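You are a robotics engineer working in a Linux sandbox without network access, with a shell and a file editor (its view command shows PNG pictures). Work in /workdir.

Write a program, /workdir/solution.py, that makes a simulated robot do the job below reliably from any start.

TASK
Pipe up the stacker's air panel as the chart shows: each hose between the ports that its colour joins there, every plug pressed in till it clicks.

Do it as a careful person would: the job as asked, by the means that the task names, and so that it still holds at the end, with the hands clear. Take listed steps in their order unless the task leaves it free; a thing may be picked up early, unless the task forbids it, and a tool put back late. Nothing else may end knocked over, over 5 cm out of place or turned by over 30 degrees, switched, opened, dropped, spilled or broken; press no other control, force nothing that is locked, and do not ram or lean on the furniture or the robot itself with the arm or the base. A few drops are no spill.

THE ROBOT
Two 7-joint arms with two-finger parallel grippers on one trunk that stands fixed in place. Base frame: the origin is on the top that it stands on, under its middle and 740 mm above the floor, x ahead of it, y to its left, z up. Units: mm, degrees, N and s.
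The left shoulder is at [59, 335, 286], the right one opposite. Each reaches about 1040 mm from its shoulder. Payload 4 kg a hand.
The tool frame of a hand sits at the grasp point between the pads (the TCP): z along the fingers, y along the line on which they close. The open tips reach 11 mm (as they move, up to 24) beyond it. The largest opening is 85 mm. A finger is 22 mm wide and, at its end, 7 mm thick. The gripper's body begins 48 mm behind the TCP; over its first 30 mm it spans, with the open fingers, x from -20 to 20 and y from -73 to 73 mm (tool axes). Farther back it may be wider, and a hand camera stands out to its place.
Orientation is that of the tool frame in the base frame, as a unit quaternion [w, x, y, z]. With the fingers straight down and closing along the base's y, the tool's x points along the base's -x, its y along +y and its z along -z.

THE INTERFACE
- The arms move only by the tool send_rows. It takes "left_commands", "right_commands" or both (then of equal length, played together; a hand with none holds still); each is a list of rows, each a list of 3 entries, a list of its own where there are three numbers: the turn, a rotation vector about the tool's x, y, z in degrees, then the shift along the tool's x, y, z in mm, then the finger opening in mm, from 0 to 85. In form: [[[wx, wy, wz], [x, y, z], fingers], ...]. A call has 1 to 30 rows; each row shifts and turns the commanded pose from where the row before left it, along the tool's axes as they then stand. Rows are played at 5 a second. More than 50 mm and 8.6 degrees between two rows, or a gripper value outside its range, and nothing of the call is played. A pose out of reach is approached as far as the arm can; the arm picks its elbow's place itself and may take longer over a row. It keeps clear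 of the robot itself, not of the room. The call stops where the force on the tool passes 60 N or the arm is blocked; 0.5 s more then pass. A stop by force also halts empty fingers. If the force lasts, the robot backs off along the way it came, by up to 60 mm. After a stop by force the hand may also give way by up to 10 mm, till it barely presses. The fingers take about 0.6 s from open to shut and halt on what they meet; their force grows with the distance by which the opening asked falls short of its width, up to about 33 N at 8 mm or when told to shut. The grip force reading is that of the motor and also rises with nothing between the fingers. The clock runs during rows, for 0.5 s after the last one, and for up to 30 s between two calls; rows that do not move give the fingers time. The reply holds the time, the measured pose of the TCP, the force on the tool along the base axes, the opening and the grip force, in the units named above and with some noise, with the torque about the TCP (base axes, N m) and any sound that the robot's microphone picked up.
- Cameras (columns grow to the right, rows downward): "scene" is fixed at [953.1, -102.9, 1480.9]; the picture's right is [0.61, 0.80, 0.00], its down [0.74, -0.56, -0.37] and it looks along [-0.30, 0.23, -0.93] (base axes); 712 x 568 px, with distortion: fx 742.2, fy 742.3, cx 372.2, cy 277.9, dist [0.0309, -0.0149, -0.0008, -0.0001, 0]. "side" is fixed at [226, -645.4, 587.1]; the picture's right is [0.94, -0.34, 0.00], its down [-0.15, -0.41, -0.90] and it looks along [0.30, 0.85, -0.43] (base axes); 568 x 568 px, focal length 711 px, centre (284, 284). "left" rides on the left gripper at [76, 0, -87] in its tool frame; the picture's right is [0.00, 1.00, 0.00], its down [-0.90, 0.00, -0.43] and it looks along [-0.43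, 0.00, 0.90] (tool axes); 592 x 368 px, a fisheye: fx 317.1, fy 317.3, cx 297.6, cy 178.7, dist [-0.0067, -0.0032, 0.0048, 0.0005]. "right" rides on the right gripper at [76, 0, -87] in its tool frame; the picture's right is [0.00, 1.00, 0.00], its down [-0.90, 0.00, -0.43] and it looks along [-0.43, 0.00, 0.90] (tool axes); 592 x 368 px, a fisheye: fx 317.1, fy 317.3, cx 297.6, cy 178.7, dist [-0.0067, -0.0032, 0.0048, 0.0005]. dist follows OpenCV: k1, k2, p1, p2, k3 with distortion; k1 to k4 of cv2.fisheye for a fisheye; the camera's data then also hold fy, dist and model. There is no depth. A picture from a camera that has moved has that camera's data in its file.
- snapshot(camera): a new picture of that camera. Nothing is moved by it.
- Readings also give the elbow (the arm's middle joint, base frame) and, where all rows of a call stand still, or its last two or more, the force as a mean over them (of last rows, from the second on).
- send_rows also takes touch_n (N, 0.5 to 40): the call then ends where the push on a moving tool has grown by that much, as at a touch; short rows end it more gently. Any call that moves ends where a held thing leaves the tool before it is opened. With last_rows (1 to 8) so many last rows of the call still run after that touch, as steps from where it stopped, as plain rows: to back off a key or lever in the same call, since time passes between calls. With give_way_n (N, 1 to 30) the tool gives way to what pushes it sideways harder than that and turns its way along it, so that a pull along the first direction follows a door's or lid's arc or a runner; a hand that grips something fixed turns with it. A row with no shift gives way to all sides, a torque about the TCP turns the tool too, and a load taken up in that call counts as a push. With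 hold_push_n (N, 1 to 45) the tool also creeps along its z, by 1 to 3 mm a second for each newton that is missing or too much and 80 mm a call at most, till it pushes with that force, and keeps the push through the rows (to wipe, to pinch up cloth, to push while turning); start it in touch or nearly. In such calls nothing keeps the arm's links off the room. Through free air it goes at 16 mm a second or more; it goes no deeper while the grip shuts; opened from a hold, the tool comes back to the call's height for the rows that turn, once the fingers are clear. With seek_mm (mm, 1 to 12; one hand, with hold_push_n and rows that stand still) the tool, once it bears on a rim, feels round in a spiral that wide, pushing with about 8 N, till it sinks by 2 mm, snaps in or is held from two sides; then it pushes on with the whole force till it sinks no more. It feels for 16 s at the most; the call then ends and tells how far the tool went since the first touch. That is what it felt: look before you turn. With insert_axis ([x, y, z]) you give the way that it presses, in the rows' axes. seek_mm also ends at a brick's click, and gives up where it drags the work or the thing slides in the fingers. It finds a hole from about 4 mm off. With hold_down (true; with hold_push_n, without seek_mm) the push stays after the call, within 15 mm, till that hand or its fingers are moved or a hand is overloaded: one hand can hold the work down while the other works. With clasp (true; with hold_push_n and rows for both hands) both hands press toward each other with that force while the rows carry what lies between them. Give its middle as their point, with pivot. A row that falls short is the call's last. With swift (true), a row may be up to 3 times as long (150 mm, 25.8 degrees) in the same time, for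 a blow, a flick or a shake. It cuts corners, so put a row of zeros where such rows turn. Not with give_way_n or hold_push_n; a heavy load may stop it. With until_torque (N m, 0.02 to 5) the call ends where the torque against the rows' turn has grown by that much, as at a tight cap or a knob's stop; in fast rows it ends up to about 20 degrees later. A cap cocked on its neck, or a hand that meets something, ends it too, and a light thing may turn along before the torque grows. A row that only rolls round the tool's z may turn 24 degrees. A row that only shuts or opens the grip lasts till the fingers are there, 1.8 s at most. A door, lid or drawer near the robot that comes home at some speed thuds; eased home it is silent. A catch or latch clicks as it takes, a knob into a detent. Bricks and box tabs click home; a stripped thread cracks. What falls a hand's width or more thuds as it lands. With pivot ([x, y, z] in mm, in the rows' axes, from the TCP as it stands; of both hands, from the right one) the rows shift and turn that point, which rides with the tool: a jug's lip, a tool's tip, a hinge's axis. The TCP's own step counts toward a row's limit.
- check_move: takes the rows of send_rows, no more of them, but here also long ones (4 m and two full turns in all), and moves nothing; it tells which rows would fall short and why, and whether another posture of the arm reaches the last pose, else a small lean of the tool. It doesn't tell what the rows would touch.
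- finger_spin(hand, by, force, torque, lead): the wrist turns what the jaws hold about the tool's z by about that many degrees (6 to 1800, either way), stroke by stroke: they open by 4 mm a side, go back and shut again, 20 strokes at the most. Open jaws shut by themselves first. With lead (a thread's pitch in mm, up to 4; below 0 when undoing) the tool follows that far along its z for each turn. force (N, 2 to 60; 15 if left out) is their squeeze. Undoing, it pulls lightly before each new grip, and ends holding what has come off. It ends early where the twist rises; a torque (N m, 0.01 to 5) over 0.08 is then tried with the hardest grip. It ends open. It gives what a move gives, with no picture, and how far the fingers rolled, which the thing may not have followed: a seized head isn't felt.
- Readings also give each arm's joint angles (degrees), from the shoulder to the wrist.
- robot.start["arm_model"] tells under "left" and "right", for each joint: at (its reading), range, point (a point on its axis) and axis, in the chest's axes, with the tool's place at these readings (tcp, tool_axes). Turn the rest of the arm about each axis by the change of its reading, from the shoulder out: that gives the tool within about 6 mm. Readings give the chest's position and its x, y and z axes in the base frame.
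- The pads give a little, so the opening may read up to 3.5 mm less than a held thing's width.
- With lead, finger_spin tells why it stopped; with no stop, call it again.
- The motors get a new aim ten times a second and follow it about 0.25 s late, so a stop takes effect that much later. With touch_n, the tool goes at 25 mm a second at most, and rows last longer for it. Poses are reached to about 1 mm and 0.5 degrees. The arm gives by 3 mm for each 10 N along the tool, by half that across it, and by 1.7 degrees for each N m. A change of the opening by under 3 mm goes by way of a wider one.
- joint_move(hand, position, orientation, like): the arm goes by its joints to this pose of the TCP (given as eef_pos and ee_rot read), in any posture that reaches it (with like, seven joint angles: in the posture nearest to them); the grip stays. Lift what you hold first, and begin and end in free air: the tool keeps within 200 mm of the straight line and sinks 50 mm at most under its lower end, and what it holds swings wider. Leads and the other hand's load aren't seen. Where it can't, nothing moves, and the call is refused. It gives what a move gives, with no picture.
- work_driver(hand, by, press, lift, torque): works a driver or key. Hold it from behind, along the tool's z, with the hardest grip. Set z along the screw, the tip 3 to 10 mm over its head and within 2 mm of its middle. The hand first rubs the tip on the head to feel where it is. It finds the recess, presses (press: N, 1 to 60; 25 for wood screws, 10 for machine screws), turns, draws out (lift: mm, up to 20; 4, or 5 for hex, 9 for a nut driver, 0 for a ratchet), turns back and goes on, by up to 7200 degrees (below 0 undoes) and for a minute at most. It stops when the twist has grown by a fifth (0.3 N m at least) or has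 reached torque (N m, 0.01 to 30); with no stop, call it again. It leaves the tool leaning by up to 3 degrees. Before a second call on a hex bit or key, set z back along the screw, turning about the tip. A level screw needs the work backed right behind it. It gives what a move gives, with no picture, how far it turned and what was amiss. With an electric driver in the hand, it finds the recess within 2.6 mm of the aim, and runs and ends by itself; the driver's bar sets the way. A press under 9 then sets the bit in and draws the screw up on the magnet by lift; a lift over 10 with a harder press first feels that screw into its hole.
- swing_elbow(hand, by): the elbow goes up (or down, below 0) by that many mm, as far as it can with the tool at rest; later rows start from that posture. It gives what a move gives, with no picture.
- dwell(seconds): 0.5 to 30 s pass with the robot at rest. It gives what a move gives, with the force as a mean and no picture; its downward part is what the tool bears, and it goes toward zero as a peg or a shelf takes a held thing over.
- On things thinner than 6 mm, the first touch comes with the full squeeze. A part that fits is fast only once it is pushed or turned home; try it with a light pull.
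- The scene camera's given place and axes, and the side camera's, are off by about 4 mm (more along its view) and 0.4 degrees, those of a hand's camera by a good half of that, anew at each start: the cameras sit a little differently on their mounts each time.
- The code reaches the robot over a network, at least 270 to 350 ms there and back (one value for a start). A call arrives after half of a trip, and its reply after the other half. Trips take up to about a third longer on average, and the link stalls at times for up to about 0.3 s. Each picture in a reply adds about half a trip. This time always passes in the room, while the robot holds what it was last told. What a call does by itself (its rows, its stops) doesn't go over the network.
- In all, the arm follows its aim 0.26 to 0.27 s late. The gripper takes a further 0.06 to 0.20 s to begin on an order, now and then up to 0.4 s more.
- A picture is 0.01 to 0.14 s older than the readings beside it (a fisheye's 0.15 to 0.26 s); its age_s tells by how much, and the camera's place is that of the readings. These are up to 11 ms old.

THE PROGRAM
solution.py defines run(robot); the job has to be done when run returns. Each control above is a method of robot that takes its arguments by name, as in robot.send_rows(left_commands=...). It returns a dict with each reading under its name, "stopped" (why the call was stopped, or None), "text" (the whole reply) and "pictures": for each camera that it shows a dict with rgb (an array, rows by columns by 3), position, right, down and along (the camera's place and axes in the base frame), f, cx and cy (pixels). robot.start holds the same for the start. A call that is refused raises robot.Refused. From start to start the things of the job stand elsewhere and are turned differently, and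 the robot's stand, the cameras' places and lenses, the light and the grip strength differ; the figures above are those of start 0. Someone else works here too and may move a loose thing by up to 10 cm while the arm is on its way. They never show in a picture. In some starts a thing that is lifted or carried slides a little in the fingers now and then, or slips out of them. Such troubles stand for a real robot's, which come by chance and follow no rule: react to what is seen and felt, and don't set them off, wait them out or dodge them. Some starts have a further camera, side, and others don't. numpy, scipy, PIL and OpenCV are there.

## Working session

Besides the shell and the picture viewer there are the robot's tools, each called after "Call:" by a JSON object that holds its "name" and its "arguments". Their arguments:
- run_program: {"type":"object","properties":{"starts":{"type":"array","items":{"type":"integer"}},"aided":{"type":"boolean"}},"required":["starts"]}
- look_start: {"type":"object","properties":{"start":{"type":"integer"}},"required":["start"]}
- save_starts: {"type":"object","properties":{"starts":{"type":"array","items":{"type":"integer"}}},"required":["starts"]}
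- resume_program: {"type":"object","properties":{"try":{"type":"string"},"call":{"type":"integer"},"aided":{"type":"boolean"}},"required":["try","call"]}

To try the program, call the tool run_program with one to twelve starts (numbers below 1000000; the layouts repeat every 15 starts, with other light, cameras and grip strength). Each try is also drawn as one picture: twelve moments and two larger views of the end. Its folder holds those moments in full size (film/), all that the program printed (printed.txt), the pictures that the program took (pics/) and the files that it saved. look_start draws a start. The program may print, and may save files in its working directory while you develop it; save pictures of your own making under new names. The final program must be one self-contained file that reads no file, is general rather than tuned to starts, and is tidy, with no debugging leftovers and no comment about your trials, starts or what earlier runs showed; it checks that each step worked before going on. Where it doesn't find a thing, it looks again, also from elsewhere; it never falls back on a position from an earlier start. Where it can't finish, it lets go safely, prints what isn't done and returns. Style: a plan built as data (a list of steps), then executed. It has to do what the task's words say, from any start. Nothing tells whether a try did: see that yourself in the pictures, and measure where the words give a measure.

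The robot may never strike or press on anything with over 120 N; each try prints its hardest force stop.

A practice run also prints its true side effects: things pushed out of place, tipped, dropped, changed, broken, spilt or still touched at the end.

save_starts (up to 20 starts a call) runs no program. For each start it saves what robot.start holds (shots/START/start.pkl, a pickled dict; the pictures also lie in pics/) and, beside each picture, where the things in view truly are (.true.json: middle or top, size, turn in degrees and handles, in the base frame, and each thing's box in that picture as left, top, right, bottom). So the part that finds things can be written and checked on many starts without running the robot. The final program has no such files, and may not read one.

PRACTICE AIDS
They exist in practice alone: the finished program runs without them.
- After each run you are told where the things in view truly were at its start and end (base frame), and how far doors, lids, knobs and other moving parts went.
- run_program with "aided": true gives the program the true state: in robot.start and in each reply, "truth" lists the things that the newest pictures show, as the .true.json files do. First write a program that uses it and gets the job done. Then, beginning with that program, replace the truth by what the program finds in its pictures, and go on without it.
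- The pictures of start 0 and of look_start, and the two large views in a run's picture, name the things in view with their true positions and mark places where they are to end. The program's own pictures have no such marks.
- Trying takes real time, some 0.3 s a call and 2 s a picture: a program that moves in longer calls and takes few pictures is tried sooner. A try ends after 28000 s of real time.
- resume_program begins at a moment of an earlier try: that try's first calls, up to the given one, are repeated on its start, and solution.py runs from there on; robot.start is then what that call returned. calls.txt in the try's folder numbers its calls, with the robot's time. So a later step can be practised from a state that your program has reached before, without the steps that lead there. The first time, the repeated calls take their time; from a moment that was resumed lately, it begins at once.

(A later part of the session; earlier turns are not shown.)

Call:
{"name": "run_program", "arguments": {"starts": [272,273,274,279,280,283,285], "aided": false}}

```text
start 272: the program ran to its end; ended at 786 s after 296 calls; force stops 0; side effects: none; picture: runs/025_start272/film.png
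truly, at the start (base frame, mm): blue air hose middle [387.0, 98.0, 4.0]; blue hose plug middle [385.0, 217.0, 8.0], turned -167.0 degrees; blue hose plug middle [338.0, 206.0, 8.0], turned -167.0 degrees; green air hose middle [220.0, 138.0, 4.0]; green hose plug middle [278.0, 241.0, 8.0], turned 163.0 degrees; green hose plug middle [232.0, 256.0, 8.0], turned 163.0 degrees; yellow air hose middle [100.0, 115.0, 4.0]; yellow hose plug middle [135.0, 229.0, 8.0], turned 175.0 degrees; yellow hose plug middle [87.0, 233.0, 8.0], turned 175.0 degrees; red air hose middle [271.0, 857.0, 4.0]; red hose plug middle [317.0, 748.0, 8.0], turned -169.0 degrees; red hose plug middle [269.0, 738.0, 8.0], turned -169.0 degrees; black air hose middle [120.0, 868.0, 4.0]; black hose plug middle [166.0, 760.0, 8.0], turned -168.0 degrees; black hose plug middle [119.0, 750.0, 8.0], turned -168.0 degrees; decaf pod middle [260.0, -200.0, 22.0], turned 103.0 degrees
truly, at the end (base frame, mm): blue air hose middle [291.0, 417.0, 179.0]; blue hose plug middle [290.0, 450.0, 59.0], turned -123.0 degrees; blue hose plug middle [290.0, 370.0, 73.0], turned 149.0 degrees; green air hose middle [217.0, 484.0, 176.0]; green hose plug middle [290.0, 495.0, 60.0], turned -166.0 degrees; green hose plug middle [140.0, 475.0, 69.0], turned 164.0 degrees; yellow air hose middle [201.0, 474.0, 162.0]; yellow hose plug middle [140.0, 385.0, 69.0], turned 70.0 degrees; yellow hose plug middle [290.0, 540.0, 59.0], turned 161.0 degrees; red air hose middle [217.0, 599.0, 174.0]; red hose plug middle [140.0, 635.0, 69.0], turned 26.0 degrees; red hose plug middle [290.0, 585.0, 59.0], turned -35.0 degrees; black air hose middle [219.0, 576.0, 170.0]; black hose plug middle [140.0, 545.0,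 69.0], turned 21.0 degrees; black hose plug middle [290.0, 630.0, 59.0], turned -86.0 degrees; teal taster box front wall middle [385.0, -530.0, 2.0], turned to 0.0 degrees (shut 90.0, open 0.0)
truly, parts that move: teal taster box front wall turns from 90 (shut) to 0 (open) degrees: 0 at the start, 0 to 0 on the way, 0 at the end
All hoses are in.

start 273: the program ran to its end; ended at 1008 s after 368 calls; force stops 0; side effects: none; picture: runs/025_start273/film.png
truly, at the start (base frame, mm): blue air hose middle [338.0, 191.0, 4.0]; blue hose plug middle [418.0, 274.0, 8.0], turned 142.0 degrees; blue hose plug middle [380.0, 304.0, 8.0], turned 142.0 degrees; green air hose middle [243.0, 114.0, 4.0]; green hose plug middle [301.0, 216.0, 8.0], turned 162.0 degrees; green hose plug middle [256.0, 231.0, 8.0], turned 162.0 degrees; yellow air hose middle [86.0, 153.0, 4.0]; yellow hose plug middle [168.0, 239.0, 8.0], turned 148.0 degrees; yellow hose plug middle [127.0, 264.0, 8.0], turned 148.0 degrees; red air hose middle [430.0, 872.0, 4.0]; red hose plug middle [420.0, 754.0, 8.0], turned 164.0 degrees; red hose plug middle [374.0, 768.0, 8.0], turned 164.0 degrees; black air hose middle [124.0, 895.0, 4.0]; black hose plug middle [177.0, 790.0, 8.0], turned -165.0 degrees; black hose plug middle [131.0, 777.0, 8.0], turned -165.0 degrees; decaf pod middle [260.0, -200.0, 22.0], turned 103.0 degrees
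truly, at the end (base frame, mm): blue air hose middle [280.0, 416.0, 180.0]; blue hose plug middle [290.0, 371.0, 74.0], turned 12.0 degrees; blue hose plug middle [291.0, 450.0, 59.0], turned 41.0 degrees; green air hose middle [219.0, 485.0, 175.0]; green hose plug middle [290.0, 495.0, 59.0], turned -166.0 degrees; green hose plug middle [140.0, 475.0, 69.0], turned 152.0 degrees; yellow air hose middle [205.0, 473.0, 164.0]; yellow hose plug middle [290.0, 539.0, 59.0], turned -21.0 degrees; yellow hose plug middle [141.0, 385.0, 70.0], turned -110.0 degrees; red air hose middle [219.0, 604.0, 174.0]; red hose plug middle [140.0, 635.0, 69.0], turned 28.0 degrees; red hose plug middle [291.0, 585.0, 59.0], turned -46.0 degrees; black air hose middle [219.0, 578.0, 173.0]; black hose plug middle [140.0, 545.0, 69.0], turned 28.0 degrees; black hose plug middle [290.0, 630.0, 60.0], turned -45.0 degrees; teal taster box front wall middle [385.0, -530.0, 2.0], turned to 0.0 degrees (shut 90.0, open 0.0)
truly, parts that move: teal taster box front wall turns from 90 (shut) to 0 (open) degrees: 0 at the start, 0 to 0 on the way, 0 at the end; teal taster box right front ear turns from 90 (shut) to 0 (open) degrees: -0 at the start, -0 to -0 on the way, -0 at the end
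All hoses are in.

start 274: the program ran to its end; ended at 940 s after 326 calls; force stops 0; side effects: none; picture: runs/025_start274/film.png
truly, at the start (base frame, mm): blue air hose middle [435.0, 1.0, 4.0]; blue hose plug middle [542.0, 51.0, 8.0], turned 127.0 degrees; blue hose plug middle [513.0, 90.0, 8.0], turned 127.0 degrees; green air hose middle [326.0, 112.0, 4.0]; green hose plug middle [437.0, 152.0, 8.0], turned 122.0 degrees; green hose plug middle [411.0, 193.0, 8.0], turned 122.0 degrees; yellow air hose middle [233.0, 208.0, 4.0]; yellow hose plug middle [344.0, 247.0, 8.0], turned 121.0 degrees; yellow hose plug middle [320.0, 288.0, 8.0], turned 121.0 degrees; red air hose middle [889.0, 554.0, 7.0]; red hose plug middle [811.0, 467.0, 8.0], turned -32.0 degrees; red hose plug middle [836.0, 450.0, 8.0], turned -39.0 degrees; black air hose middle [706.0, 660.0, 7.0]; black hose plug middle [758.0, 561.0, 8.0], turned 34.0 degrees; black hose plug middle [710.0, 546.0, 9.0], turned -4.0 degrees; hose chart middle [447.0, 603.0, 133.0], turned 39.0 degrees
truly, at the end (base frame, mm): blue air hose middle [573.0, 231.0, 181.0]; blue hose plug middle [594.0, 255.0, 59.0], turned -93.0 degrees; blue hose plug middle [537.0, 199.0, 73.0], turned -135.0 degrees; green air hose middle [575.0, 336.0, 175.0]; green hose plug middle [506.0, 378.0, 69.0], turned -87.0 degrees; green hose plug middle [625.0, 287.0, 60.0], turned 11.0 degrees; yellow air hose middle [553.0, 325.0, 168.0]; yellow hose plug middle [442.0, 316.0, 69.0], turned -15.0 degrees; yellow hose plug middle [657.0, 319.0, 59.0], turned -11.0 degrees; red air hose middle [653.0, 414.0, 175.0]; red hose plug middle [618.0, 492.0, 69.0], turned -22.0 degrees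; red hose plug middle [689.0, 351.0, 60.0], turned -50.0 degrees; black air hose middle [641.0, 425.0, 168.0]; black hose plug middle [721.0, 383.0, 59.0], turned -90.0 degrees; black hose plug middle [555.0, 428.0, 70.0], turned -134.0 degrees; hose chart middle [447.0, 603.0, 133.0], turned 39.0 degrees
All hoses are in.

start 279: the program ran to its end; ended at 680 s after 269 calls; force stops 0; side effects: none; picture: runs/025_start279/film.png
truly, at the start (base frame, mm): blue air hose middle [371.0, 131.0, 4.0]; blue hose plug middle [372.0, 250.0, 8.0], turned -169.0 degrees; blue hose plug middle [325.0, 241.0, 8.0], turned -169.0 degrees; green air hose middle [227.0, 134.0, 4.0]; green hose plug middle [255.0, 249.0, 8.0], turned 178.0 degrees; green hose plug middle [208.0, 250.0, 8.0], turned 178.0 degrees; yellow air hose middle [99.0, 125.0, 4.0]; yellow hose plug middle [102.0, 243.0, 8.0], turned -170.0 degrees; yellow hose plug middle [55.0, 235.0, 8.0], turned -170.0 degrees; red air hose middle [361.0, 865.0, 4.0]; red hose plug middle [308.0, 759.0, 8.0], turned 142.0 degrees; red hose plug middle [270.0, 789.0, 8.0], turned 142.0 degrees; black air hose middle [63.0, 865.0, 4.0]; black hose plug middle [126.0, 765.0, 8.0], turned -159.0 degrees; black hose plug middle [81.0, 748.0, 8.0], turned -159.0 degrees; decaf pod middle [260.0, -200.0, 22.0], turned 103.0 degrees
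truly, at the end (base frame, mm): blue air hose middle [292.0, 417.0, 179.0]; blue hose plug middle [290.0, 450.0, 59.0], turned -126.0 degrees; blue hose plug middle [290.0, 370.0, 73.0], turned 151.0 degrees; green air hose middle [218.0, 484.0, 175.0]; green hose plug middle [290.0, 495.0, 59.0], turned -163.0 degrees; green hose plug middle [140.0, 475.0, 69.0], turned 152.0 degrees; yellow air hose middle [203.0, 473.0, 162.0]; yellow hose plug middle [141.0, 385.0, 69.0], turned 69.0 degrees; yellow hose plug middle [290.0, 540.0, 59.0], turned 170.0 degrees; red air hose middle [217.0, 600.0, 174.0]; red hose plug middle [140.0, 635.0, 69.0], turned 31.0 degrees; red hose plug middle [290.0, 585.0, 59.0], turned -16.0 degrees; black air hose middle [219.0, 574.0, 170.0]; black hose plug middle [140.0, 545.0, 69.0], turned 18.0 degrees; black hose plug middle [290.0, 630.0, 59.0], turned -89.0 degrees; teal taster box front wall middle [385.0, -530.0, 2.0], turned to 0.0 degrees (shut 90.0, open 0.0)
truly, parts that move: teal taster box front wall turns from 90 (shut) to 0 (open) degrees: 0 at the start, 0 to 0 on the way, 0 at the end
All hoses are in.

start 280: the program ran to its end; ended at 1026 s after 356 calls; force stops 0; side effects: none; picture: runs/025_start280/film.png
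truly, at the start (base frame, mm): blue air hose middle [503.0, -75.0, 3.0]; blue hose plug middle [543.0, 37.0, 8.0], turned 172.0 degrees; blue hose plug middle [495.0, 43.0, 8.0], turned 172.0 degrees; green air hose middle [341.0, 86.0, 4.0]; green hose plug middle [448.0, 137.0, 8.0], turned 127.0 degrees; green hose plug middle [419.0, 175.0, 8.0], turned 127.0 degrees; yellow air hose middle [253.0, 214.0, 4.0]; yellow hose plug middle [327.0, 307.0, 8.0], turned 154.0 degrees; yellow hose plug middle [284.0, 328.0, 8.0], turned 153.0 degrees; red air hose middle [854.0, 577.0, 4.0]; red hose plug middle [847.0, 459.0, 8.0], turned 165.0 degrees; red hose plug middle [800.0, 472.0, 8.0], turned 165.0 degrees; black air hose middle [756.0, 694.0, 4.0]; black hose plug middle [734.0, 578.0, 8.0], turned 158.0 degrees; black hose plug middle [690.0, 596.0, 8.0], turned 158.0 degrees; hose chart middle [393.0, 594.0, 133.0], turned 51.0 degrees
truly, at the end (base frame, mm): blue air hose middle [569.0, 238.0, 180.0]; blue hose plug middle [537.0, 199.0, 73.0], turned -24.0 degrees; blue hose plug middle [593.0, 255.0, 59.0], turned 36.0 degrees; green air hose middle [577.0, 338.0, 175.0]; green hose plug middle [506.0, 378.0, 70.0], turned -88.0 degrees; green hose plug middle [625.0, 287.0, 59.0], turned 4.0 degrees; yellow air hose middle [548.0, 361.0, 142.0]; yellow hose plug middle [441.0, 315.0, 69.0], turned -17.0 degrees; yellow hose plug middle [657.0, 319.0, 59.0], turned -8.0 degrees; red air hose middle [661.0, 420.0, 175.0]; red hose plug middle [689.0, 351.0, 59.0], turned 100.0 degrees; red hose plug middle [618.0, 492.0, 70.0], turned 81.0 degrees; black air hose middle [641.0, 399.0, 172.0]; black hose plug middle [720.0, 383.0, 59.0], turned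 106.0 degrees; black hose plug middle [555.0, 429.0, 69.0], turned 146.0 degrees; hose chart middle [393.0, 594.0, 133.0], turned 51.0 degrees
truly, parts that move: stapler arm turns from 0 (shut) to 9 (open) degrees: -0 at the start, -0 to -0 on the way, -0 at the end
All hoses are in.

start 283: the program ran to its end; ended at 800 s after 299 calls; force stops 0; side effects: none; picture: runs/025_start283/film.png
truly, at the start (base frame, mm): blue air hose middle [342.0, 108.0, 4.0]; blue hose plug middle [397.0, 213.0, 8.0], turned 164.0 degrees; blue hose plug middle [351.0, 226.0, 8.0], turned 164.0 degrees; green air hose middle [268.0, 147.0, 4.0]; green hose plug middle [301.0, 260.0, 8.0], turned 175.0 degrees; green hose plug middle [254.0, 264.0, 8.0], turned 175.0 degrees; yellow air hose middle [190.0, 122.0, 4.0]; yellow hose plug middle [212.0, 239.0, 8.0], turned -179.0 degrees; yellow hose plug middle [164.0, 238.0, 8.0], turned -179.0 degrees; red air hose middle [395.0, 870.0, 4.0]; red hose plug middle [393.0, 752.0, 8.0], turned 167.0 degrees; red hose plug middle [346.0, 762.0, 8.0], turned 167.0 degrees; black air hose middle [255.0, 861.0, 4.0]; black hose plug middle [239.0, 743.0, 8.0], turned 160.0 degrees; black hose plug middle [193.0, 759.0, 8.0], turned 160.0 degrees; hose chart middle [-86.0, 629.0, 133.0], turned 95.0 degrees
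truly, at the end (base frame, mm): blue air hose middle [287.0, 419.0, 180.0]; blue hose plug middle [291.0, 370.0, 73.0], turned 32.0 degrees; blue hose plug middle [290.0, 450.0, 59.0], turned 90.0 degrees; green air hose middle [219.0, 482.0, 175.0]; green hose plug middle [290.0, 495.0, 59.0], turned -166.0 degrees; green hose plug middle [140.0, 475.0, 69.0], turned 166.0 degrees; yellow air hose middle [202.0, 474.0, 162.0]; yellow hose plug middle [140.0, 385.0, 69.0], turned 68.0 degrees; yellow hose plug middle [290.0, 540.0, 59.0], turned 160.0 degrees; red air hose middle [221.0, 601.0, 174.0]; red hose plug middle [141.0, 635.0, 69.0], turned 62.0 degrees; red hose plug middle [290.0, 585.0, 60.0], turned 29.0 degrees; black air hose middle [220.0, 572.0, 169.0]; black hose plug middle [140.0, 545.0, 69.0], turned 17.0 degrees; black hose plug middle [290.0, 630.0, 59.0], turned -104.0 degrees; teal taster box front wall middle [385.0, -530.0, 2.0], turned to 0.0 degrees (shut 90.0, open 0.0)
truly, parts that move: teal taster box front wall turns from 90 (shut) to 0 (open) degrees: 0 at the start, 0 to 0 on the way, 0 at the end; teal taster box right front ear turns from 90 (shut) to 0 (open) degrees: -0 at the start, -0 to -0 on the way, -0 at the end
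All hoses are in.

start 285: the program ran to its end; ended at 912 s after 322 calls; force stops 0; side effects: none; picture: runs/025_start285/film.png
truly, at the start (base frame, mm): blue air hose middle [358.0, 30.0, 4.0]; blue hose plug middle [466.0, 79.0, 8.0], turned 126.0 degrees; blue hose plug middle [438.0, 117.0, 8.0], turned 126.0 degrees; green air hose middle [306.0, 76.0, 9.0]; green hose plug middle [396.0, 157.0, 8.0], turned 145.0 degrees; green hose plug middle [335.0, 192.0, 9.0], turned 152.0 degrees; yellow air hose middle [275.0, 169.0, 4.0]; yellow hose plug middle [329.0, 275.0, 8.0], turned 166.0 degrees; yellow hose plug middle [278.0, 288.0, 8.0], turned 164.0 degrees; red air hose middle [853.0, 561.0, 4.0]; red hose plug middle [798.0, 456.0, 8.0], turned 141.0 degrees; red hose plug middle [761.0, 486.0, 8.0], turned 141.0 degrees; black air hose middle [778.0, 703.0, 4.0]; black hose plug middle [762.0, 585.0, 8.0], turned 161.0 degrees; black hose plug middle [717.0, 601.0, 8.0], turned 161.0 degrees; hose chart middle [289.0, 521.0, 133.0], turned 47.0 degrees
truly, at the end (base frame, mm): blue air hose middle [534.0, 273.0, 180.0]; blue hose plug middle [502.0, 234.0, 73.0], turned -31.0 degrees; blue hose plug middle [558.0, 291.0, 59.0], turned 30.0 degrees; green air hose middle [535.0, 376.0, 173.0]; green hose plug middle [470.0, 414.0, 69.0], turned 7.0 degrees; green hose plug middle [590.0, 323.0, 59.0], turned 7.0 degrees; yellow air hose middle [516.0, 352.0, 168.0]; yellow hose plug middle [406.0, 351.0, 69.0], turned -19.0 degrees; yellow hose plug middle [621.0, 354.0, 59.0], turned 27.0 degrees; red air hose middle [610.0, 444.0, 172.0]; red hose plug middle [583.0, 527.0, 69.0], turned 17.0 degrees; red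 hose plug middle [653.0, 386.0, 60.0], turned -20.0 degrees; black air hose middle [608.0, 444.0, 172.0]; black hose plug middle [685.0, 418.0, 59.0], turned 78.0 degrees; black hose plug middle [519.0, 464.0, 69.0], turned -163.0 degrees; hose chart middle [289.0, 521.0, 133.0], turned 47.0 degrees
All hoses are in.
```

```bash
cd /workdir; cp dev/solution_025.py solution.py; python3 -m py_compile solution.py; grep -n "^PATIENCE" solution.py
```

```text
2695:PATIENCE = 3000.0  # the time after which no hose is begun and no step is tried again
```

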